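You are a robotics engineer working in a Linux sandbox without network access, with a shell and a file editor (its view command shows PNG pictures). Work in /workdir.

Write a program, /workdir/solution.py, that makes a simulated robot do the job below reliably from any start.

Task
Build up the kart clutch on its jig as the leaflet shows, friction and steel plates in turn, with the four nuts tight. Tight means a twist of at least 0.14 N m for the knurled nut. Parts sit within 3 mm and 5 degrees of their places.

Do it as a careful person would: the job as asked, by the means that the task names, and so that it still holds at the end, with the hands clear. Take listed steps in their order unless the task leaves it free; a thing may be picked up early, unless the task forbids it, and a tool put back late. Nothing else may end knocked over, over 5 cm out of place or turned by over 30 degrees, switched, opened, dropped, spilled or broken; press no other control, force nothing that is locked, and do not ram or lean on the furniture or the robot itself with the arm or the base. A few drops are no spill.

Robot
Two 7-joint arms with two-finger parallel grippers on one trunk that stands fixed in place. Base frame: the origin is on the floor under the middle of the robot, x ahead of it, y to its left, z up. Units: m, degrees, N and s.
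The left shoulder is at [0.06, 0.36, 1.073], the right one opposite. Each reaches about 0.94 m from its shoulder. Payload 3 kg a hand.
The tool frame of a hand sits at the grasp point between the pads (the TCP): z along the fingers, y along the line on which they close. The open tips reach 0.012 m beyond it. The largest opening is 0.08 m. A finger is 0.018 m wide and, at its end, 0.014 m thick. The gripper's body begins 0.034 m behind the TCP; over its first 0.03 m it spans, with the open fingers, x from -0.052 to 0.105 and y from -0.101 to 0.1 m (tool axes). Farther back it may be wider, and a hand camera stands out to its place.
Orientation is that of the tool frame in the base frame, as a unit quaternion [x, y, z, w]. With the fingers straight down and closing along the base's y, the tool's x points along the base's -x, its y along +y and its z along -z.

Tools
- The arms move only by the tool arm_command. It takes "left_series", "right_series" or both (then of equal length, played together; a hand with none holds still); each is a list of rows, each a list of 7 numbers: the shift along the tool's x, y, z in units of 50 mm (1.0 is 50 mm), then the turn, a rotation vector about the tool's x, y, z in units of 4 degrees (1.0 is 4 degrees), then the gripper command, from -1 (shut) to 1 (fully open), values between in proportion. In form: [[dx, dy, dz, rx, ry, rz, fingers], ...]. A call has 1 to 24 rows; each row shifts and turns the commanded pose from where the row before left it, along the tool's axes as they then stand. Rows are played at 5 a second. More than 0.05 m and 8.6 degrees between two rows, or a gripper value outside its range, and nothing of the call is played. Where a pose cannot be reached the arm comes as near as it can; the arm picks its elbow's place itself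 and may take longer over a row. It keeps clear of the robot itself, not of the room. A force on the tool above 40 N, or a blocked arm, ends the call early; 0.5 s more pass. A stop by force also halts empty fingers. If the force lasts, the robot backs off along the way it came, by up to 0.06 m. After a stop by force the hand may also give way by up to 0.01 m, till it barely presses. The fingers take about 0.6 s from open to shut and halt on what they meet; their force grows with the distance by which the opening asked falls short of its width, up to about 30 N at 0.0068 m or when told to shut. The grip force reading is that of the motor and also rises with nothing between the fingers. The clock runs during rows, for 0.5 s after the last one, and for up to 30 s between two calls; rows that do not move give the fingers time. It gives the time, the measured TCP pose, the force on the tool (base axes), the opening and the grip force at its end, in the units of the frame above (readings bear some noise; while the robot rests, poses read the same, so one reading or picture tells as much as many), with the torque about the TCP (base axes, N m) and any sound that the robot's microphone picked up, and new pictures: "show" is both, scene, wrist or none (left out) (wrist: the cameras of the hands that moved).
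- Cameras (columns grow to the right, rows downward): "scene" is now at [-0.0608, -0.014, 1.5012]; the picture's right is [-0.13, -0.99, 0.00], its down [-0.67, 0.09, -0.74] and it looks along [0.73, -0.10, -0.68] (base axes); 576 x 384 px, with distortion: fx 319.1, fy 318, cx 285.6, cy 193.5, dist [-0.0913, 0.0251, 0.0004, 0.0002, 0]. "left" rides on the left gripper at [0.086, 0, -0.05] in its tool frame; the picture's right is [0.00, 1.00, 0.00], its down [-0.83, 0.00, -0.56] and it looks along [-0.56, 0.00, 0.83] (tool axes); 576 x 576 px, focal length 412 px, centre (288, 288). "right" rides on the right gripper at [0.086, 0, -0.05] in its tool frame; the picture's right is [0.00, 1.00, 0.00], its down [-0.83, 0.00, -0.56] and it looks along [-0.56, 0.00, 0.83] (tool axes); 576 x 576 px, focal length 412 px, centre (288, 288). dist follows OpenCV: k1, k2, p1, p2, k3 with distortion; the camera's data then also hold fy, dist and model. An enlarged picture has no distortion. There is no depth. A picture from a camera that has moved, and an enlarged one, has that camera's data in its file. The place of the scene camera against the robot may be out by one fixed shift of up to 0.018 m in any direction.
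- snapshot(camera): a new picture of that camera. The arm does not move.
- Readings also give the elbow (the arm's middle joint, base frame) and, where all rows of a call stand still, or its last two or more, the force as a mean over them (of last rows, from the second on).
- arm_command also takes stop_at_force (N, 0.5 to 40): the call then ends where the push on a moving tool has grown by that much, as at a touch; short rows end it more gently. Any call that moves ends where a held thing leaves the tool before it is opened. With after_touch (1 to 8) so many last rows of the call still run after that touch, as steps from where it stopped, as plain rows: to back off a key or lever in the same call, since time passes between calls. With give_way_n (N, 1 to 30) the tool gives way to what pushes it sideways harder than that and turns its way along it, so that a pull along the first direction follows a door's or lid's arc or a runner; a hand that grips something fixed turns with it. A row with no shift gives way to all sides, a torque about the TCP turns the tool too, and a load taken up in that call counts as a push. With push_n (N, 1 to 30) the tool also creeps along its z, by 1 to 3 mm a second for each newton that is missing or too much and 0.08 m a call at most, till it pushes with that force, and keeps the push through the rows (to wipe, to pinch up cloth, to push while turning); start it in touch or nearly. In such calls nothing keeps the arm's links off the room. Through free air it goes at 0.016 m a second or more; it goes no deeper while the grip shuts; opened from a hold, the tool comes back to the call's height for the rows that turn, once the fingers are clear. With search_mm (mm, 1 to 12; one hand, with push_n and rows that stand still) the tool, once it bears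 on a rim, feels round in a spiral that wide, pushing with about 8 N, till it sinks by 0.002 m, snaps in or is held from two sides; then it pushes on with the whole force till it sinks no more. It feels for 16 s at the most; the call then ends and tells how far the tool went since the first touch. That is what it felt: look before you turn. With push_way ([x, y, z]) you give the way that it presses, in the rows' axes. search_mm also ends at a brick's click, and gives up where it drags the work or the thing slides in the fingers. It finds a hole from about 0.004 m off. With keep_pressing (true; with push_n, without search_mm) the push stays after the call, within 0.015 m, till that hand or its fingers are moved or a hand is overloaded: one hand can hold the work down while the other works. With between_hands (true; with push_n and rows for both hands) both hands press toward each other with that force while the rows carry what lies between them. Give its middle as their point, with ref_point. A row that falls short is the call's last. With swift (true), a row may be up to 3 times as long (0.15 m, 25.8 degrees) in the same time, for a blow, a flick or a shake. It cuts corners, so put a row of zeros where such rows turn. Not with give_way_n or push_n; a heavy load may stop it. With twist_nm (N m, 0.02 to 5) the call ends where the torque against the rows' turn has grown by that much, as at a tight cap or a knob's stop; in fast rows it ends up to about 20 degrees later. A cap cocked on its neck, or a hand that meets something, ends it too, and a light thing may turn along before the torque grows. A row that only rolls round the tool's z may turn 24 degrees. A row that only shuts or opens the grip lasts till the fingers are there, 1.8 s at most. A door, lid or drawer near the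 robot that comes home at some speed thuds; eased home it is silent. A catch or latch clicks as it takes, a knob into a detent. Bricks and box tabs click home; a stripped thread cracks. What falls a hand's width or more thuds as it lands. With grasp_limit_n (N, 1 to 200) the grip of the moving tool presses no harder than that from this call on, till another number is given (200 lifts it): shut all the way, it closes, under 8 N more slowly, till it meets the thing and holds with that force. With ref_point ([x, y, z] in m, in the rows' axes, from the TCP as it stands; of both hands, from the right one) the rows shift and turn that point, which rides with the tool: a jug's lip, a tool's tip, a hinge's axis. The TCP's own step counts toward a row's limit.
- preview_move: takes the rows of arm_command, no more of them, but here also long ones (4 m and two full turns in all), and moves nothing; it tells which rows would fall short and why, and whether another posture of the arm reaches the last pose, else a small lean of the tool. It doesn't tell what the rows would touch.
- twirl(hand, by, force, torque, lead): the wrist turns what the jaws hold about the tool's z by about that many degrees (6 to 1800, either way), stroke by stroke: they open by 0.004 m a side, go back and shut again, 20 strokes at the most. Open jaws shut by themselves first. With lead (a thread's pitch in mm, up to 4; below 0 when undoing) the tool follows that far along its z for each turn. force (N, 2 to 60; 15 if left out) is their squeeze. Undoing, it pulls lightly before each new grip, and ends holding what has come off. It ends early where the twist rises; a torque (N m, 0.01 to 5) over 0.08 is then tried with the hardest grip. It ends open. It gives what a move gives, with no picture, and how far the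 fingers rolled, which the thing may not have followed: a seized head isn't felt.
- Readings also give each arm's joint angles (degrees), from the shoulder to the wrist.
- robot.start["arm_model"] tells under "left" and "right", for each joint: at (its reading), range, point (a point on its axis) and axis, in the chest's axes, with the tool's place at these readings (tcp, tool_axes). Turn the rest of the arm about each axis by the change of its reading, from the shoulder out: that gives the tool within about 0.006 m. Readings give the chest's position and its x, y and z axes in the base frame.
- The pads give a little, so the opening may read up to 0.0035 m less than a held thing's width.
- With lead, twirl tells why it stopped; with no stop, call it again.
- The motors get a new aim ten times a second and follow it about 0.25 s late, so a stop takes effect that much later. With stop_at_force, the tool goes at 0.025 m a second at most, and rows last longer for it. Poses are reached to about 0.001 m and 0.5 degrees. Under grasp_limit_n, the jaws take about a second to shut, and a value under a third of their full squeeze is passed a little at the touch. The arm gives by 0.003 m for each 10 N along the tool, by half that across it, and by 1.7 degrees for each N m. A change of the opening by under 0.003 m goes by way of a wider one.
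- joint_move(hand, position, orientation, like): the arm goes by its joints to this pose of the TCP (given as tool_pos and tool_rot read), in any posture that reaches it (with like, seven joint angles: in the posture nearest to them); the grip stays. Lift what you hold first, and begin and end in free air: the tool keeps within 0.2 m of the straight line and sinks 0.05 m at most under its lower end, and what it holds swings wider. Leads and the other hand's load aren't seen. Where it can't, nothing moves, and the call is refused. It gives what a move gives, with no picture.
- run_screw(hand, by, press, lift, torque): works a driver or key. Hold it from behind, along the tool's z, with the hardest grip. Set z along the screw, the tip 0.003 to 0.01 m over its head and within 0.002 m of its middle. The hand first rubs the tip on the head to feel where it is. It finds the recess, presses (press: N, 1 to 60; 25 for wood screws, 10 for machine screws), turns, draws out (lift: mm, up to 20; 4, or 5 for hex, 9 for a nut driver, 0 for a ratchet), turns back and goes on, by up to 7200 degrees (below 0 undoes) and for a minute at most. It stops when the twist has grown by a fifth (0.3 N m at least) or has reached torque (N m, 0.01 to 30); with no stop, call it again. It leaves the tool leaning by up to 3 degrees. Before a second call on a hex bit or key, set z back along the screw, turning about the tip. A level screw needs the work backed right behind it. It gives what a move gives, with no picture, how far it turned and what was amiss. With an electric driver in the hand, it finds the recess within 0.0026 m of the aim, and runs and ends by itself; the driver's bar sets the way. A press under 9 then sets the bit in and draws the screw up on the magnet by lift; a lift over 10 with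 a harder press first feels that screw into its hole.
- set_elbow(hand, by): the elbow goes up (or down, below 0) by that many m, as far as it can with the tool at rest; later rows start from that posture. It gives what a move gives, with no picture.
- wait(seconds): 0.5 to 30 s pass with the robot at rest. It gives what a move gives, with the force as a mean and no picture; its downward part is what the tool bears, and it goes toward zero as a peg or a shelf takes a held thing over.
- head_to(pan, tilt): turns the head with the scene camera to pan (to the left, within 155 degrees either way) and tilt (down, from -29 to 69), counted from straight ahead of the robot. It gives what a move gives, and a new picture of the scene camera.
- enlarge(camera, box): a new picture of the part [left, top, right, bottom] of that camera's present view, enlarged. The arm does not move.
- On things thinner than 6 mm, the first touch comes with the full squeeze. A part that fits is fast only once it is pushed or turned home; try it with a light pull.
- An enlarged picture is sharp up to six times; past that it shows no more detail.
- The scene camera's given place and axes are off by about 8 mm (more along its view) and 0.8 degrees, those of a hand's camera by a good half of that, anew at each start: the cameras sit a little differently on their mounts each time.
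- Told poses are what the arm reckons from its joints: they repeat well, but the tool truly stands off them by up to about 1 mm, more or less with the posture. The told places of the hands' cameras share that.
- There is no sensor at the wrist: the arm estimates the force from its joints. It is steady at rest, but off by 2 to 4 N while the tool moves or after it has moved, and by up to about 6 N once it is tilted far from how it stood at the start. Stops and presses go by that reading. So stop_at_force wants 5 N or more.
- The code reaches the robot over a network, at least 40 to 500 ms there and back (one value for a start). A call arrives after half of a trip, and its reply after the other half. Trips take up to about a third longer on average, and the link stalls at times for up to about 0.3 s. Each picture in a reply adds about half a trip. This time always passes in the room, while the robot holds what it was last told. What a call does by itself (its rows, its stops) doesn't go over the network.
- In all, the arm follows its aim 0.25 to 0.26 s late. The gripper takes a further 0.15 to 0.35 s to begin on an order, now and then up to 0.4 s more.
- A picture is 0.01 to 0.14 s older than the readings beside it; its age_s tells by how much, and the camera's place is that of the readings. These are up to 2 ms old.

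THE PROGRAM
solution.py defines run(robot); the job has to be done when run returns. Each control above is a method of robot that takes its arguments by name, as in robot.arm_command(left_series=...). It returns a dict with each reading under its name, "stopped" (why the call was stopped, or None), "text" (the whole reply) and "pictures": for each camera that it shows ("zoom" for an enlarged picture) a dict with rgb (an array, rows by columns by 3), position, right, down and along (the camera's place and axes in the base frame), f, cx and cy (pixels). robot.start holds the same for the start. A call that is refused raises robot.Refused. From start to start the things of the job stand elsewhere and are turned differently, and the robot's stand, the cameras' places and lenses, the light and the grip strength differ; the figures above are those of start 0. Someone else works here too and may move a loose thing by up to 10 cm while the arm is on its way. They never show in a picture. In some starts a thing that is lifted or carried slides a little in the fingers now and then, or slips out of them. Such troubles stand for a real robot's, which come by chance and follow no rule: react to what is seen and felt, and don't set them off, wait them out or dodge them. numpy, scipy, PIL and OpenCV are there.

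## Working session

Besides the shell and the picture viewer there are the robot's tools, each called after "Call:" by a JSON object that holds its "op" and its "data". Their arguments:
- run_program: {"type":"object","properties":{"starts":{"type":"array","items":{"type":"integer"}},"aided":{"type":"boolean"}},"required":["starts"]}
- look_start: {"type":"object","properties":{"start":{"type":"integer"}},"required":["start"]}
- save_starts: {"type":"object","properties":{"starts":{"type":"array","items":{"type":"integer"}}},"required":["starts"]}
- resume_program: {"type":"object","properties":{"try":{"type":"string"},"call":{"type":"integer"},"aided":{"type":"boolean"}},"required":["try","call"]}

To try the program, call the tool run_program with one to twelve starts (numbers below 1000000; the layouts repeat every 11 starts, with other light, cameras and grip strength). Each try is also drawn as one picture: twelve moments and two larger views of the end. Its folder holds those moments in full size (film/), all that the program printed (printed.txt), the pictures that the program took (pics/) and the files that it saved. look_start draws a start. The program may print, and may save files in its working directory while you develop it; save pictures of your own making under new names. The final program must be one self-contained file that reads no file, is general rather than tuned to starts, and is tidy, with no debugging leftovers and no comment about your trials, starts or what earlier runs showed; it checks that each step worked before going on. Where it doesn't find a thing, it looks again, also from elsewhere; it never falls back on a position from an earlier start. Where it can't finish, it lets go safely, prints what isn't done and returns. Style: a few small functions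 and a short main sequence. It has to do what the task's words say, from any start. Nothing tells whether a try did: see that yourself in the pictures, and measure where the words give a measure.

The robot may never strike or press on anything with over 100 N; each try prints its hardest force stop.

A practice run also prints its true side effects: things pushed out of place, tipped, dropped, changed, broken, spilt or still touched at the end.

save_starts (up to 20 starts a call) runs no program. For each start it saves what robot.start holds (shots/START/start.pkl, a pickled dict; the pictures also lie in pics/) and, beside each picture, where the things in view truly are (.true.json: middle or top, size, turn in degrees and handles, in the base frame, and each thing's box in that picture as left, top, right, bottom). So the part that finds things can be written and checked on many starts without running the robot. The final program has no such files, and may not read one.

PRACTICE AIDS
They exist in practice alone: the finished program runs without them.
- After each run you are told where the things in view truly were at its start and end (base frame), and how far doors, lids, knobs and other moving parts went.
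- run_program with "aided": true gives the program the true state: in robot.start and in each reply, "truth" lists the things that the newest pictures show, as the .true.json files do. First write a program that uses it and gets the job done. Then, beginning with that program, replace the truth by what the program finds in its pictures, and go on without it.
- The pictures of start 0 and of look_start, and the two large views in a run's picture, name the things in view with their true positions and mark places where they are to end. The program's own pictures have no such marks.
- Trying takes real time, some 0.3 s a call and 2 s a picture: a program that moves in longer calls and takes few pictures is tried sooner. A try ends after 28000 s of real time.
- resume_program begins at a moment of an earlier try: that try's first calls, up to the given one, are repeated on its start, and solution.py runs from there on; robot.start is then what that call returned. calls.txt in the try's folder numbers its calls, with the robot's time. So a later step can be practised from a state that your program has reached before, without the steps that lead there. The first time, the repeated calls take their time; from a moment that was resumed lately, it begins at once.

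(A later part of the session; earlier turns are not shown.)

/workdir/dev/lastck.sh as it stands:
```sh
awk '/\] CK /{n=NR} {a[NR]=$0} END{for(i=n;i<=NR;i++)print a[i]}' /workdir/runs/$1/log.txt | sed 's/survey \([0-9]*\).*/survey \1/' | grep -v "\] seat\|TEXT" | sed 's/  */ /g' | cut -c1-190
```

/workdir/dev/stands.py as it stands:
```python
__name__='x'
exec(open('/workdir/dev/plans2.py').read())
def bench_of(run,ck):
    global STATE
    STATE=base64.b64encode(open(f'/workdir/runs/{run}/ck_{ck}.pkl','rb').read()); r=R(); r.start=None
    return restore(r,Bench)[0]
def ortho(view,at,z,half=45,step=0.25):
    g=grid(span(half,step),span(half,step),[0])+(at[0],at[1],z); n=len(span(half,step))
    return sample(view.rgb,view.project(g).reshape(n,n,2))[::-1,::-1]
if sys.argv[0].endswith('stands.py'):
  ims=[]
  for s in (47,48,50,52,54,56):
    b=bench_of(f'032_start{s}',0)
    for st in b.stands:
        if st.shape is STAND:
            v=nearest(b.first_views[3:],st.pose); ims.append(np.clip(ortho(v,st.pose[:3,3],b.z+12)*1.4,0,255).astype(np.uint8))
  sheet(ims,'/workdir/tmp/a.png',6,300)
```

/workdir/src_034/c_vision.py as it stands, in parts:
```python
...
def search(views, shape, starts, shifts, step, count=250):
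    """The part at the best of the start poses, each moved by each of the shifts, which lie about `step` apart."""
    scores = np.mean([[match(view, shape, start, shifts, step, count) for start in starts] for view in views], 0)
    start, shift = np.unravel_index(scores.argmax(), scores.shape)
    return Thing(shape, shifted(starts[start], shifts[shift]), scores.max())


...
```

```bash
cd /workdir; for s in 68 76; do echo "=== $s"; bash dev/lastck.sh 034_start$s | cut -c1-230 | grep -v "survey" | head -60; done; grep -B6 -A3 "passed its limit" runs/034_start67/log.txt | cut -c1-200
```

```text
=== 68
[300 698s w1470] CK 7
[300 698s w1470] PICK steel plate right lean 4 merit 18.14 yaws 7 0 tilt 0.0 52
[304 705s w1478] hover steel plate [ 678.96 -514.74 751. ] yaw 51.9 tilt 0.0 q 0.75 [ 0.24 0.88 -0. ] T[680, -515, 752, 754] y-83.0 t0
[307 714s w1488] shut 52.9 0.0 [-0.39 -0.08 -0.6 ] [0.4 0.3 0.4]
[309 719s w1494] DROP steel plate 0.57 [ 793.23 -261.04 852.3 ]
[311 721s w1496] SETBACK it was dropped for a test
[333 783s w1744] examined steel plate [ 753.74 -346.82 739.05] yaw 4.7 tilt 0.0 q 0.73 [ 8.87 5.94 -11.95] T[755, -346, 740, 742] y-85.0 t0 2 8
[333 783s w1744] PICK steel plate right lean 4 merit 14.39 yaws 5 0 tilt 0.0 52
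[336 800s w1758] hover steel plate [ 753.49 -346.18 739.05] yaw 4.8 tilt 0.0 q 0.78 [-0.25 0.65 -0. ] T[755, -346, 740, 742] y-85.0 t0
[337 803s w1760] line up [ 0.38 -0.67 0.15]
[341 807s w1764] SETBACK the right arm was stopped in row 1 (right hand): the force on the tool passed its limit at 40 N (the readings are from after the stop); the commanded pose is now the
[364 871s w1982] examined steel plate [ 752.19 -334.29 739.17] yaw 4.2 tilt 0.0 q 0.72 [ 9.25 6.47 -11.83] T[753, -334, 740, 742] y-86.0 t0 2 8
[364 871s w1982] PICK steel plate right lean 4 merit 14.3 yaws -41 0 tilt 0.0 52
[367 889s w1994] hover steel plate [ 752.16 -333.4 739.17] yaw 4.3 tilt 0.0 q 0.75 [-0.03 0.89 -0. ] T[753, -334, 740, 742] y-86.0 t0
[370 895s w1998] SETBACK the right arm was stopped in row 1 (right hand): the force on the tool passed its limit at 40 N (the readings are from after the stop); the commanded pose is now the
[393 959s w2234] examined steel plate [ 743.98 -343.36 738.95] yaw 1.9 tilt 0.0 q 0.72 [ 7.91 6.02 -12.05] T[745, -343, 740, 742] y-88.0 t0 2 8
[393 959s w2234] PICK steel plate right lean 4 merit 13.85 yaws -43 0 tilt 0.0 52
[396 977s w2248] hover steel plate [ 744.17 -342.5 738.95] yaw 2.1 tilt 0.0 q 0.75 [0.19 0.86 0. ] T[745, -343, 740, 742] y-88.0 t0
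[399 982s w2251] SETBACK the right arm was stopped in row 1 (right hand): the force on the tool passed its limit at 40 N (the readings are from after the stop); the commanded pose is now the
[422 1046s w2522] examined steel plate [ 767.76 -320.84 739.13] yaw 1.8 tilt 0.0 q 0.73 [ 9.34 7.09 -11.87] T[769, -320, 740, 742] y-88.0 t0 2 8
[422 1046s w2522] PICK steel plate right lean 4 merit 14.57 yaws 2 0 tilt 0.0 52
[425 1064s w2535] hover steel plate [ 767.52 -320.35 739.13] yaw 1.8 tilt 0.0 q 0.82 [-0.24 0.49 -0. ] T[769, -320, 740, 742] y-88.0 t0
[428 1070s w2539] shut 79.7 0.2 [0.65 0.47 4.57] [ 0.4 -0.1 3.7]
[429 1071s w2541] SETBACK the fingers missed the steel plate
[451 1134s w2727] examined steel plate [ 769.95 -317.85 739.21] yaw 0.7 tilt 0.0 q 0.73 [ 8.22 -5.08 -11.79] T[771, -317, 740, 742] y-89.0 t0 2 8
=== 76
[116 259s w568] CK 2
[116 259s w569] PICK thrust washer right lean 4 merit 18.35 yaws 15 15 tilt 0.0 34.5
[119 264s w575] hover thrust washer [ 720.25 -240.93 748.8 ] yaw 0.0 tilt 0.0 q 0.73 [-0.53 0.52 -0. ] T[720, -240, 749, 752] y-90.0 t0
[122 270s w583] shut 34.3 29.5 [-0.16 0.01 1.3 ] [ 0.2 -0.3 1.1]
[124 273s w587] DROP thrust washer 0.68 [ 835.56 -171.18 819.5 ]
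[126 276s w590] SETBACK it was dropped for a test
[144 335s w766] examined thrust washer [ 958.94 -253.67 750.3 ] none T[802, -187, 778, 781] y-91.0 t0 2 0
[148 349s w824] examined thrust washer [ 910.28 -720.03 751.8 ] none T[802, -187, 778, 781] y-91.0 t0 2 0
[152 371s w884] examined thrust washer [ 860.39 -110.19 779.58] yaw -0.2 tilt 2.3 q 0.23 [-11.01 7.39 29.28] T[802, -187, 778, 781] y-91.0 t0 2 2
[156 392s w913] examined thrust washer [ 802.81 -187.06 778.06] yaw -0.0 tilt 0.0 q 0.67 [-32.44 -15.88 -3.85] T[802, -187, 778, 781] y-91.0 t0 2 5
[156 392s w914] SETBACK the thrust washer is out of reach
[173 458s w1106] examined thrust washer [ 957.68 -253.09 750.3 ] none T[802, -187, 778, 781] y-91.0 t0 2 0
[177 470s w1136] examined thrust washer [ 868.29 -116.73 751.8 ] none T[802, -187, 778, 781] y-91.0 t0 2 0
[181 488s w1169] examined thrust washer [910.08 35.21 751.8 ] none T[802, -187, 778, 781] y-91.0 t0 2 0
[185 507s w1204] examined thrust washer [ 802.88 -186.93 778.13] yaw -0.0 tilt 0.0 q 0.67 [-32.37 -15.75 -3.79] T[802, -187, 778, 781] y-91.0 t0 2 5
[185 507s w1205] PICK thrust washer right lean 4 merit 10.64 yaws 0 15 tilt 0.0 34.5
[188 518s w1215] hover thrust washer [ 802.25 -187.4 778.13] yaw -0.0 tilt 0.0 q 0.76 [-0.63 -0.47 -0. ] T[802, -187, 778, 781] y-91.0 t0
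[190 520s w1219] SETBACK the fingers met something beside the thrust washer
[208 580s w1423] examined thrust washer [ 958.37 -253.49 750.3 ] none T[803, -186, 778, 781] y-91.0 t0 2 0
[212 594s w1508] examined thrust washer [ 863.2 -108.36 777.71] yaw 0.0 tilt 0.0 q 0.22 [-5.57 8.06 27.41] T[803, -186, 778, 781] y-91.0 t0 2 1
[216 619s w1564] examined thrust washer [ 803.13 -186.08 778.29] yaw -0.2 tilt 0.0 q 0.67 [-32.12 -14.89 -3.62] T[803, -186, 778, 781] y-91.0 t0 2 5
[216 619s w1567] PICK thrust washer right lean 4 merit 10.39 yaws 60 15 tilt 0.0 34.5
[219 631s w1576] hover thrust washer [ 802.82 -186.64 778.29] yaw -0.2 tilt 0.0 q 0.54 [-0.31 -0.56 -0. ] T[803, -186, 778, 781] y-91.0 t0
[221 634s w1581] SETBACK the fingers met something beside the thrust washer
[239 694s w1866] examined thrust washer [ 951.14 -251.11 750.3 ] none T[803, -186, 778, 781] y-91.0 t0 2 0
[243 710s w1937] examined thrust washer [909.52 349.14 751.8 ] none T[803, -186, 778, 781] y-91.0 t0 2 0
[247 737s w2020] examined thrust washer [ 868.97 -117.28 751.8 ] none T[803, -186, 778, 781] y-91.0 t0 2 0
[251 762s w2063] examined thrust washer [ 803.59 -186.36 778.6 ] yaw 0.0 tilt 0.0 q 0.67 [-31.66 -15.18 -3.31] T[803, -186, 778, 781] y-91.0 t0 2 5
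[251 762s w2065] PICK thrust washer right lean 4 merit 9.98 yaws -45 15 tilt 0.0 34.5
[254 777s w2074] hover thrust washer [ 803. -185.85 778.6 ] yaw 0.0 tilt 0.0 q 0.66 [-0.6 0.51 -0. ] T[803, -186, 778, 781] y-91.0 t0
[256 780s w2077] SETBACK the fingers met something beside the thrust washer
[274 839s w2425] examined thrust washer [ 958.99 -253.23 750.3 ] none T[802, -182, 778, 781] y-97.0 t0 2 0
[278 854s w2503] examined thrust washer [ 869.95 -117.18 751.8 ] none T[802, -182, 778, 781] y-97.0 t0 2 0
[282 879s w2581] examined thrust washer [ 773.99 -224.63 775.98] yaw 0.3 tilt 20.6 q 0.30 [-21.02 9.65 25.59] T[802, -182, 778, 781] y-97.0 t0 2 1
[286 902s w2609] examined thrust washer [ 802.47 -182.15 778.59] yaw 0.0 tilt 0.0 q 0.66 [-32.78 -10.97 -3.32] T[802, -182, 778, 781] y-97.0 t0 2 4
[126 294s w689] in hand clutch basket [ 834.28 -170.65  809.2 ] yaw -44.5 tilt 0.2 q 0.57 [-0.08 -0.58 -1.52] [-0.01  0.05  0.37] T[834, -170, 809, 857] y-44.0 t0
[128 298s w696] lowered [-0.77 -0.43  0.1 ] [-1.   0.5 -4.7]
[132 302s w702] seat clutch basket [ 835.21 -170.51  762.46] yaw 0.5 tilt 0.3 q 0.65 [0.12 0.04 0.26] [0.65, 0.65] True T[835, -170, 762, 809] y-45.0 t0
[132 302s w702] CK 2
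[132 302s w703] PICK thrust washer right lean 4 merit 18.35 yaws 0 15 tilt 0.0  34.5
[135 305s w708] hover thrust washer [ 731.8  -291.28  749.2 ] yaw 0.0 tilt 0.0 q 0.76 [-0.93  0.1  -0.  ] T[732, -291, 749, 752] y-90.0 t0
[138 311s w715] SETBACK the right arm was stopped in row 1 (right hand): the force on the tool passed its limit at 40 N (the readings are from after the stop); the commanded pose is now the measured o
[145 322s w732] seat thrust washer [ 835.1  -170.54  779.99] yaw -0.2 tilt 0.0 q 0.25 [ 0.01  0.01 -0.21] [0.25, 0.32] False T[731, -291, 749, 752] y-90.0 t0
[147 325s w736] seat thrust washer [ 835.19 -170.63  780.07] yaw -0.2 tilt 0.2 q 0.23 [ 0.1  -0.08 -0.13] [0.23, 0.31] True T[731, -291, 749, 752] y-90.0 t0
[157 370s w929] examined thrust washer [ 731.64 -291.58  749.06] yaw -0.0 tilt 0.0 q 0.73 [-0.86 -0.32 -0.14] T[731, -291, 749, 752] y-90.0 t0 2 8
```

```bash
cd /workdir && for s in 72 74; do echo "=== $s"; bash dev/lastck.sh 034_start$s | cut -c1-200 | grep -v "survey" | head -70; done; for s in 67 68 69 70 71 72 73 74 75 76; do tail -1 runs/034_start$s/log.txt | cut -c1-30; done
```

```text
=== 72
[387 907s w1994] CK 9
[387 907s w1997] PICK pusher right lean 4 merit 20.68 yaws 15 0 tilt 0.0 8.5
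[391 914s w2003] hover pusher [ 725.45 -128.71 747.5 ] yaw -0.0 tilt 0.0 q 0.70 [-0.23 -1.02 0. ] T[725, -129, 748, 768] y-87.0 t0
[392 916s w2004] line up [ 0.73 0.27 -0.6 ]
[394 918s w2006] line up [-0.17 0.77 0.2 ]
[398 923s w2009] shut 8.4 23.4 [0.43 0.37 0. ] [ 0.5 -0.4 1.5]
[400 926s w2013] DROP pusher 0.53 [ 821.73 -165.28 852.4 ]
[402 929s w2014] SETBACK it was dropped for a test
[424 990s w2301] examined pusher [ 697.48 -143.85 751.5 ] none T[698, -146, 735, 765] y-87.0 t51 2 0
[428 1025s w2475] examined pusher [ 835.11 -169.83 812.09] none T? 2 0
[438 1099s w2638] examined pusher [765.05 -98.36 757.5 ] none T? 2 0
[442 1113s w2724] examined pusher [ 705.58 -144.38 742.96] yaw -0.7 tilt 50.8 q 0.59 [ 0.74 -0.78 -2.21] T[698, -146, 735, 765] y-87.0 t51 2 1
[442 1113s w2725] PICK pusher right lean 7 merit 10.54 yaws 169 0 tilt 50.78 8.5
[445 1145s w2742] hover pusher [ 705.58 -144.23 742.96] yaw -0.7 tilt 50.8 q 0.62 [-0. 0.16 0. ] T[698, -146, 735, 765] y-87.0 t51
[447 1149s w2745] SETBACK the fingers met something beside the pusher
[469 1212s w2906] examined clutch spring [ 668.79 -128.52 739.91] yaw -0.0 tilt 0.0 q 0.79 [-0.61 -0.47 0.41] T[669, -129, 740, 768] y-59.0 t0 2 8
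[473 1228s w2951] examined pusher [764.78 -98.44 757.5 ] none T? 2 0
[477 1247s w2999] examined pusher [ 705.35 -144.86 743.44] yaw -0.8 tilt 50.7 q 0.58 [ 0.74 -1.51 -1.72] T[698, -146, 735, 765] y-87.0 t51 2 3
[477 1247s w3008] PICK pusher right lean -35 merit 8.34 yaws 3 104 tilt 50.68 8.5
[480 1282s w3027] hover pusher [ 704.76 -145.21 743.44] yaw -0.8 tilt 50.7 q 0.55 [-0.59 -0.36 -0. ] T[698, -146, 735, 765] y-87.0 t51
[483 1287s w3031] shut 0.0 18.8 [ 0.1 -0.71 -0.24] [ 1.6 -0.4 0.2]
[484 1288s w3031] SETBACK the fingers missed the pusher
[506 1348s w3131] examined pusher [764.86 -98.28 757.5 ] none T? 2 0
[510 1364s w3184] examined pusher [ 714.97 -153.98 743.32] yaw -4.0 tilt 50.9 q 0.64 [-0.02 -0.99 -1.87] T[715, -147, 733, 766] y-115.0 t52 2 8
[513 1398s w3212] PICK pusher left lean -42 merit 10.06 yaws -102 71 tilt 50.91 8.5
[516 1404s w3218] hover pusher [ 715.34 -154.7 743.32] yaw -4.0 tilt 50.9 q 0.54 [ 0.37 -0.72 0. ] T[715, -147, 733, 766] y-115.0 t52
[519 1409s w3222] shut 0.0 18.7 [0.28 0.34 1.78] [1.7 1.2 0.6]
[523 1418s w3229] SETBACK the fingers missed the pusher
[544 1473s w3325] examined pusher [ 705.2 -152.44 745.82] yaw 0.0 tilt 4.3 q 0.33 [-0.29 -3.57 -1.71] T[709, -150, 733, 767] y-141.0 t51 2 1
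[548 1490s w3343] examined pusher [765.21 -98.14 757.5 ] none T? 2 0
[552 1502s w3381] examined pusher [ 712.77 -156.3 742.69] yaw -6.3 tilt 49.9 q 0.68 [-0.9 -3.02 -2.36] T[709, -150, 733, 767] y-141.0 t51 2 8
[552 1502s w3384] PICK pusher right lean -35 merit 10.84 yaws -60 -51 tilt 49.87 8.5
[555 1529s w3403] hover pusher [ 712.41 -157.2 742.69] yaw -6.3 tilt 49.9 q 0.61 [-0.36 -0.89 0. ] T[709, -150, 733, 767] y-141.0 t51
[558 1534s w3407] shut 0.0 19.1 [0. 0.05 3.48] [ 0.5 -0.5 2.6]
[559 1535s w3408] SETBACK the fingers missed the pusher
[581 1590s w3496] examined pusher [764.84 -98.22 757.5 ] none T? 2 0
[585 1604s w3525] examined pusher [ 706.07 -152.45 746.2 ] yaw 0.0 tilt 0.0 q 0.32 [ 1.12 -0.23 -1.3 ] T[709, -151, 733, 766] y-141.0 t52 2 1
[589 1622s w3567] examined pusher [ 713.48 -156.74 742.64] yaw -6.3 tilt 51.0 q 0.67 [-0.11 1.29 -2.57] T[709, -151, 733, 766] y-141.0 t52 2 8
=== 74
[792 2175s w4371] CK 15
[802 2199s w4409] examined clutch spring [ 775.35 -111.38 724.34] yaw -0.0 tilt 4.8 q 0.36 [ 11.71 2.19 -15.61] T[836, -129, 804, 825] y168.0 t91 2 1
[806 2214s w4431] examined clutch spring [ 777.16 -230.38 723.78] yaw -0.0 tilt 4.4 q 0.35 [ 13.05 10.63 -16.16] T[854, -190, 806, 834] y-60.0 t0 2 1
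[810 2228s w4451] examined clutch spring [ 764.82 -100.06 753.9 ] none T[816, -151, 806, 834] y21.0 t0 2 0
[814 2243s w4473] examined clutch spring [ 764.86 -227.03 753.9 ] none T[854, -190, 806, 834] y-60.0 t0 2 0
[818 2257s w4494] examined clutch spring [ 896.71 -110.46 753.9 ] none T[854, -190, 806, 834] y-60.0 t0 2 0
[822 2272s w4516] examined clutch spring [ 777.87 -227.41 753.9 ] none T[854, -190, 806, 834] y-60.0 t0 2 0
[826 2286s w4538] examined clutch spring [ 854.53 -189.71 806.22] yaw -0.0 tilt 0.0 q 0.63 [ 19.27 -19.66 -13.68] T[854, -190, 806, 834] y-60.0 t0 2 8
[836 2321s w4591] examined clutch spring [ 767.48 -108.41 753.9 ] none T[816, -151, 806, 834] y21.0 t0 2 0
[840 2336s w4613] examined clutch spring [ 883.05 -245.73 753.9 ] none T[854, -190, 806, 834] y-60.0 t0 2 0
[844 2350s w4633] examined clutch spring [ 775.5 -230.58 725.15] yaw -0.1 tilt 4.7 q 0.35 [ 6.51 13.81 -14.8 ] T[854, -190, 806, 834] y-60.0 t0 2 2
[848 2364s w4652] examined clutch spring [ 770.85 -228.43 753.9 ] none T[854, -190, 806, 834] y-60.0 t0 2 0
[852 2380s w4684] examined clutch spring [ 821.25 -258.45 777.58] yaw 0.7 tilt 74.5 q 0.46 [-31.93 0.76 29.42] T[854, -190, 806, 834] y-60.0 t0 2 8
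[856 2405s w4709] examined clutch spring [ 854.52 -189.93 806.44] yaw -0.0 tilt 0.0 q 0.63 [ 19.26 -19.89 -13.46] T[854, -190, 806, 834] y-60.0 t0 2 8
[856 2405s w4712] PICK clutch spring right lean 0 merit 15.56 yaws 80 177 tilt 74.51 rough 17.2
[859 2420s w4722] hover clutch spring [ 829.06 -263.63 777.58] yaw 0.7 tilt 74.5 q 0.29 [ 7.81 -5.19 -0. ] T[854, -190, 806, 834] y-60.0 t0
[859 2420s w4722] SETBACK the clutch spring is not where it was
[877 2458s w4772] examined clutch spring [ 775.87 -229.39 723.71] yaw 0.0 tilt 4.4 q 0.35 [ 11.66 12.9 -16.23] T[854, -190, 806, 834] y-60.0 t0 2 2
[881 2472s w4793] examined clutch spring [764.29 -98.93 753.9 ] none T[816, -151, 806, 834] y21.0 t0 2 0
[885 2488s w4819] examined clutch spring [ 896.81 -110.71 753.9 ] none T[854, -190, 806, 834] y-60.0 t0 2 0
[889 2505s w4845] examined clutch spring [ 764.86 -227.65 753.9 ] none T[854, -190, 806, 834] y-60.0 t0 2 0
[893 2522s w4872] examined clutch spring [ 765.89 -115.5 753.9 ] none T[816, -151, 806, 834] y21.0 t0 2 0
[897 2540s w4900] examined clutch spring [ 777.32 -226.63 753.9 ] none T[854, -190, 806, 834] y-60.0 t0 2 0
[901 2557s w4925] examined clutch spring [ 854.56 -189.61 806.25] yaw -0.0 tilt 0.0 q 0.63 [ 19.3 -19.56 -13.65] T[854, -190, 806, 834] y-60.0 t0 2 8
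[911 2594s w4981] examined clutch spring [ 777.77 -230.2 723.03] yaw -0.0 tilt 4.3 q 0.35 [ 13.05 11.44 -16.91] T[854, -190, 806, 834] y-60.0 t0 2 3
[915 2611s w5010] examined clutch spring [ 777.97 -112.86 725.47] yaw -0.1 tilt 4.3 q 0.33 [ 13.72 -12.11 -14.47] T[836, -129, 804, 825] y168.0 t91 2 1
[919 2629s w5039] examined clutch spring [ 764.5 -112.98 753.9 ] none T[816, -151, 806, 834] y21.0 t0 2 0
[923 2647s w5070] examined clutch spring [ 897.59 -110.44 753.9 ] none T[854, -190, 806, 834] y-60.0 t0 2 0
[927 2664s w5101] examined clutch spring [ 765.03 -225.82 753.9 ] none T[854, -190, 806, 834] y-60.0 t0 2 0
[931 2682s w5131] examined clutch spring [ 775.77 -230.15 724.15] yaw -0.1 tilt 5.0 q 0.34 [ 1.24 5.76 -15.8 ] T[854, -190, 806, 834] y-60.0 t0 2 1
[935 2699s w5161] examined clutch spring [ 854.23 -189.81 806.73] yaw -0.0 tilt 0.0 q 0.63 [ 18.97 -19.76 -13.17] T[854, -190, 806, 834] y-60.0 t0 2 8
[945 2743s w5234] examined clutch spring [ 776.17 -230.94 725.51] yaw -0.0 tilt 4.3 q 0.34 [ 5.28 14.53 -14.43] T[854, -190, 806, 834] y-60.0 t0 2 1
[949 2760s w5263] examined clutch spring [ 769.04 -108.86 753.9 ] none T[816, -151, 806, 834] y21.0 t0 2 0
[953 2779s w5297] examined clutch spring [ 769.12 -228.52 753.9 ] none T[854, -190, 806, 834] y-60.0 t0 2 0
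[957 2797s w5327] examined clutch spring [ 894.32 -230.73 724.61] yaw -0.0 tilt 4.5 q 0.40 [ 12.66 14.4 -15.33] T[854, -190, 806, 834] y-60.0 t0 2 3
[961 2814s w5367] examined clutch spring [ 833.25 -256.98 765.88] yaw -3.1 tilt 53.1 q 0.45 [-21.89 0.5 22.4 ] T[854, -190, 806, 834] y-60.0 t0 2 6
[965 2843s w5402] examined clutch spring [ 854.61 -189.88 806.14] yaw -0.0 tilt 0.0 q 0.64 [ 19.35 -19.83 -13.76] T[854, -190, 806, 834] y-60.0 t0 2 8
[965 2843s w5406] PICK clutch spring right lean 10 merit 20.51 yaws 90 179 tilt 53.07 rough 17.06
[968 2859s w5420] hover clutch spring [ 835.05 -261.82 765.88] yaw -3.1 tilt 53.1 q 0.48 [ 1.8 -4.85 -0. ] T[854, -190, 806, 834] y-60.0 t0
[969 2861s w5423] line up [-0.43 0.72 -0. ]
[971 2863s w5425] line up [-0.13 0.82 -0.8 ]
[975 2868s w5430] shut 0.0 24.5 [0.47 0.82 0.27] [-2.9 1. 2.1]
[976 2870s w5431] SETBACK the fingers missed the clutch spring
[994 2907s w5488] examined clutch spring [ 764.74 -113.23 753.9 ] none T[816, -151, 806, 834] y21.0 t0 2 0
[998 2921s w5509] examined clutch spring [ 764.52 -240.62 753.9 ] none T[854, -190, 806, 834] y-60.0 t0 2 0
[1002 2935s w5531] examined clutch spring [764.1 -99.85 753.9 ] none T[816, -151, 806, 834] y21.0 t0 2 0
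[1006 2949s w5552] examined clutch spring [ 897.72 -109.67 753.9 ] none T[854, -190, 806, 834] y-60.0 t0 2 0
[1010 2963s w5573] examined clutch spring [ 775.58 -230.39 724.3 ] yaw -0.1 tilt 5.0 q 0.34 [ 0.17 3.03 -15.65] T[854, -190, 806, 834] y-60.0 t0 2 1
[1014 2976s w5594] examined clutch spring [ 764.47 -227.79 753.9 ] none T[854, -190, 806, 834] y-60.0 t0 2 0
[1018 2991s w5614] examined clutch spring [ 776.71 -230.14 723.28] yaw 0.0 tilt 4.7 q 0.34 [ 22.87 21.83 -16.67] T[854, -190, 806, 834] y-60.0 t0 2 3
[1022 3005s w5635] examined clutch spring [ 815.83 -151.14 806.6 ] yaw -0.0 tilt 0.0 q 0.63 [-19.43 18.9 -13.3 ] T[816, -151, 806, 834] y21.0 t0 2 8
[1032 3035s w5678] examined clutch spring [ 764.95 -112.91 753.9 ] none T[816, -151, 806, 834] y21.0 t0 2 0
[1036 3049s w5698] examined clutch spring [ 764.82 -225.72 753.9 ] none T[854, -190, 806, 834] y-60.0 t0 2 0
[1040 3063s w5718] examined clutch spring [ 776.31 -229.75 724.01] yaw -0.1 tilt 3.9 q 0.35 [ 12.64 11.42 -15.92] T[854, -190, 806, 834] y-60.0 t0 2 4
[1044 3076s w5737] examined clutch spring [764.43 -99.56 753.9 ] none T[816, -151, 806, 834] y21.0 t0 2 0
[1048 3090s w5757] examined clutch spring [ 899.32 -111.78 753.9 ] none T[854, -190, 806, 834] y-60.0 t0 2 0
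[1052 3104s w5778] examined clutch spring [ 854.44 -189.61 806.45] yaw -0.0 tilt 0.0 q 0.64 [ 19.18 -19.57 -13.45] T[854, -190, 806, 834] y-60.0 t0 2 8
[1062 3137s w5825] examined clutch spring [ 771.8 -244.68 753.9 ] none T[854, -190, 806, 834] y-60.0 t0 2 0
[1066 3150s w5843] examined clutch spring [ 780.12 -132.83 749.65] yaw 0.0 tilt 3.7 q 0.30 [ 11.78 -23.91 9.72] T[816, -151, 806, 834] y21.0 t0 2 1
[1070 3164s w5862] examined clutch spring [ 782.6 -204.44 734.49] yaw -0.0 tilt 3.8 q 0.28 [12.22 24.56 -5.44] T[816, -151, 806, 834] y21.0 t0 2 1
[1074 3178s w5879] examined clutch spring [ 882.12 -243.99 753.9 ] none T[854, -190, 806, 834] y-60.0 t0 2 0
[1078 3191s w5906] examined clutch spring [ 820. -258.01 776.33] yaw -0.3 tilt 74.4 q 0.45 [-32.5 0.92 28.18] T[854, -190, 806, 834] y-60.0 t0 2 6
[1082 3213s w5929] examined clutch spring [ 854.37 -189.85 806.62] yaw -0.0 tilt 0.0 q 0.63 [ 19.11 -19.8 -13.28] T[854, -190, 806, 834] y-60.0 t0 2 8
[1082 3213s w5933] PICK clutch spring right lean 0 merit 19.9 yaws 80 178 tilt 74.44 rough 17.05
[1085 3228s w5945] hover clutch spring [ 828.1 -262.42 776.33] yaw -0.3 tilt 74.4 q 0.27 [ 8.1 -4.41 0. ] T[854, -190, 806, 834] y-60.0 t0
[1085 3228s w5945] SETBACK the clutch spring is not where it was
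[1103 3264s w6000] examined clutch spring [ 764.74 -113.01 753.9 ] none T[816, -151, 806, 834] y21.0 t0 2 0
[1107 3278s w6021] examined clutch spring [ 775.73 -229.13 724.09] yaw 0.0 tilt 3.6 q 0.34 [ 11.97 11.3 -15.84] T[854, -190, 806, 834] y-60.0 t0 2 6
[1111 3292s w6043] examined clutch spring [ 764.44 -225.79 753.9 ] none T[854, -190, 806, 834] y-60.0 t0 2 0
[1115 3305s w6064] examined clutch spring [764.93 -99.57 753.9 ] none T[816, -151, 806, 834] y21.0 t0 2 0
[778 1851s w3856] CK 20
[451 1134s w2727] survey 20 [(
[856 2183s w4241] CK 20
[678 1502s w3185] CK 20
[642 1431s w2975] CK 20
[589 1622s w3567] survey 20 [(
[820 2120s w4288] CK 20
[1349 4100s w7192] survey 19 [
[630 1567s w3263] CK 20
[286 902s w2609] survey 20 [('
```

```bash
cd /workdir && python3 - <<'EOF'
import glob,re
for f in sorted(glob.glob('runs/02[7-9]*/log.txt')+glob.glob('runs/03*/log.txt')):
    L=open(f).read().split('\n')
    for i,l in enumerate(L):
        m=re.search(r'hover (steel plate|friction plate|thrust washer) \[\s*(\S+)\s+(\S+)\s+(\S+?)\s*\] yaw \S+ tilt (\S+)',l)
        if m and float(m.group(4))<744 and float(m.group(5))<4:
            nxt=[x.split('] ',1)[1][:70] for x in L[i+1:i+5] if x and 'line up' not in x][:2]
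            print(f[5:16],l.split(']')[0].split()[0],m.group(1),m.group(4),re.search(r'(right|left) lean \S+',L[i-1]).group(0),L[i-1].split()[-1],'|',' | '.join(nxt))
EOF
cat dev/plans7.py | head -50; cat dev/ex52.py
```

```text
032_start47 [217 thrust washer 740.08 right lean 4 34.5 | shut 34.3 32.4 [-0.46  0.69  1.42] [0.4 1.7 0.2] | in hand thrust washer [ 835.9  -172.15  819.4 ] yaw 14.9 tilt 0.2 q 0.
032_start51 [351 steel plate 739.69 right lean 4 52 | shut 79.9 0.0 [0.19 0.77 4.21] [0.2 1.2 6. ] | SETBACK the fingers missed the steel plate
032_start51 [380 steel plate 739.19 right lean 4 52 | SETBACK the fingers met something beside the steel plate | seat steel plate [ 833.8  -171.3   794.53] yaw -0.8 tilt 0.2 q 0.58 [-
032_start51 [407 steel plate 739.46 right lean 4 52 | shut 52.9 0.2 [ 0.47 -0.24  2.74] [1.6 0.1 2. ] | in hand steel plate [ 833.96 -171.7   852.77] yaw -0.2 tilt 0.2 q 0.58
034_start68 [336 steel plate 739.05 right lean 4 52 | SETBACK the right arm was stopped in row 1 (right hand): the force on  | seat steel plate [ 832.96 -170.97  792.98] yaw -3.9 tilt 0.3 q 0.49 [-
034_start68 [367 steel plate 739.17 right lean 4 52 | SETBACK the right arm was stopped in row 1 (right hand): the force on  | seat steel plate [ 832.88 -170.96  793.07] yaw -3.8 tilt 0.3 q 0.49 [-
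034_start68 [396 steel plate 738.95 right lean 4 52 | SETBACK the right arm was stopped in row 1 (right hand): the force on  | seat steel plate [ 833.01 -170.98  793.25] yaw -3.7 tilt 0.3 q 0.50 [-
034_start68 [425 steel plate 739.13 right lean 4 52 | shut 79.7 0.2 [0.65 0.47 4.57] [ 0.4 -0.1  3.7] | SETBACK the fingers missed the steel plate
exec(open('/workdir/dev/stands.py').read().split("if sys.argv")[0])
def note(*a): pass
LOGS=[]
def transfer(b,p,*a):
    LOGS.append(f"   move {p.thing.shape.name} {p.thing.middle[:2].round()} {'rough ' if p.rough else ''}{show(p)}"); b.loose.remove(p.thing); LAST[:]=[p]
LAST=[]
def let_go(p): pass
Bench.park=lambda b,a:None
def ex(b,shape,at,reach):
    p=LAST[0]; t=p.thing
    if p.rough and tilt_of(p.end)<1: return Thing(shape,p.end@inverse(p.start)@t.pose)
    if shape is PUSHER: return Thing(shape,shape.resting((*p.end[:2,3],b.z),bearing_of(p.end[:2,2]),51))
    return Thing(shape,level((*p.end[:2,3],b.z)))
Bench.examine=ex
def go(b,step):
    for k in range(3):
        try: return choose_plan(b,step)
        except Setback as e: LOGS.append(f'   !! {e}')
def first(run):
    b=bench_of(run,0)
    return b
if sys.argv[1]=='cases':
  def fit_of(run,c): return unpack(pickle.load(open(sorted(glob.glob(f'/workdir/runs/{run}/k{c:04d}_*.pkl'))[0],'rb'))['things'][0])
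  for run,ck,t in [('032_start48',9,fit_of('032_start48',422)),('032_start52',15,None),('032_start54',10,None),('032_start55',15,None),
                   ('031_start38',2,unpack(pickle.load(open('/workdir/tmp/stray_031_start38.pkl','rb')))),('031_start40',9,unpack(pickle.load(open('/workdir/tmp/stray_031_start40.pkl','rb')))),('031_start37',10,None)]:
    b=bench_of(run,ck); b.failed_grips=[]; t0=time.time(); LOGS.clear()
    vs=thaw(pickle.load(open(sorted(glob.glob(f'/workdir/runs/{run}/s0*.pkl'))[-1],'rb'))['views']); b.rests=[find_rest(nearest(vs,r.pose),r,14) for r in b.rests]
    if t: b.loose=[o for o in b.loose if o.shape is not t.shape]+[t]
    p=go(b,STEPS[ck]); print(run,'\n'+'\n'.join(LOGS),'\n   ->',show(p),round(time.time()-t0),'s',flush=True)
else:
  for run in sys.argv[1:]:
    b=bench_of(run,0); t0=time.time(); LOGS.clear(); b.failed_grips=[]
    clear_jig(b); ms=[]
    for step in STEPS:
        if not any(t.shape is step.shape for t in b.loose): continue
        p=go(b,step); ms.append(round(p.merit)); b.loose.remove(p.thing); b.built.append(Thing(step.shape,seat_of(b,step)))
    print(run,ms,round(time.time()-t0),'s\n'+'\n'.join(l[:150] for l in LOGS),flush=True)
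exec(open('/workdir/dev/lib.py').read())
ims=[]
for run,c in [a.split(':') for a in sys.argv[1:]]:
    fs=sorted(glob.glob(f'/workdir/runs/{run}/k{int(c):04d}_*.pkl')); d=pickle.load(open(fs[0],'rb'))
    views=[kept(f)[0] for f in fs]; shape=unpack((d['shape'],0,0)).shape; known=[unpack(p) for p in d['known']]
    sc=shows_colour; shows_colour=lambda v,t:True
    fits=ranked(pin_down(views,shape,np.array(d['at']),d['reach'],0,known)); shows_colour=sc
    print(run,c,d['at']); [print('    ',desc(f),[sc(v,f) for v in views]) for f in fits[:4]]
    ims+=[draw(v,fits[:1]) for v in views]
sheet(ims,'/workdir/tmp/a.png',4,450)
```

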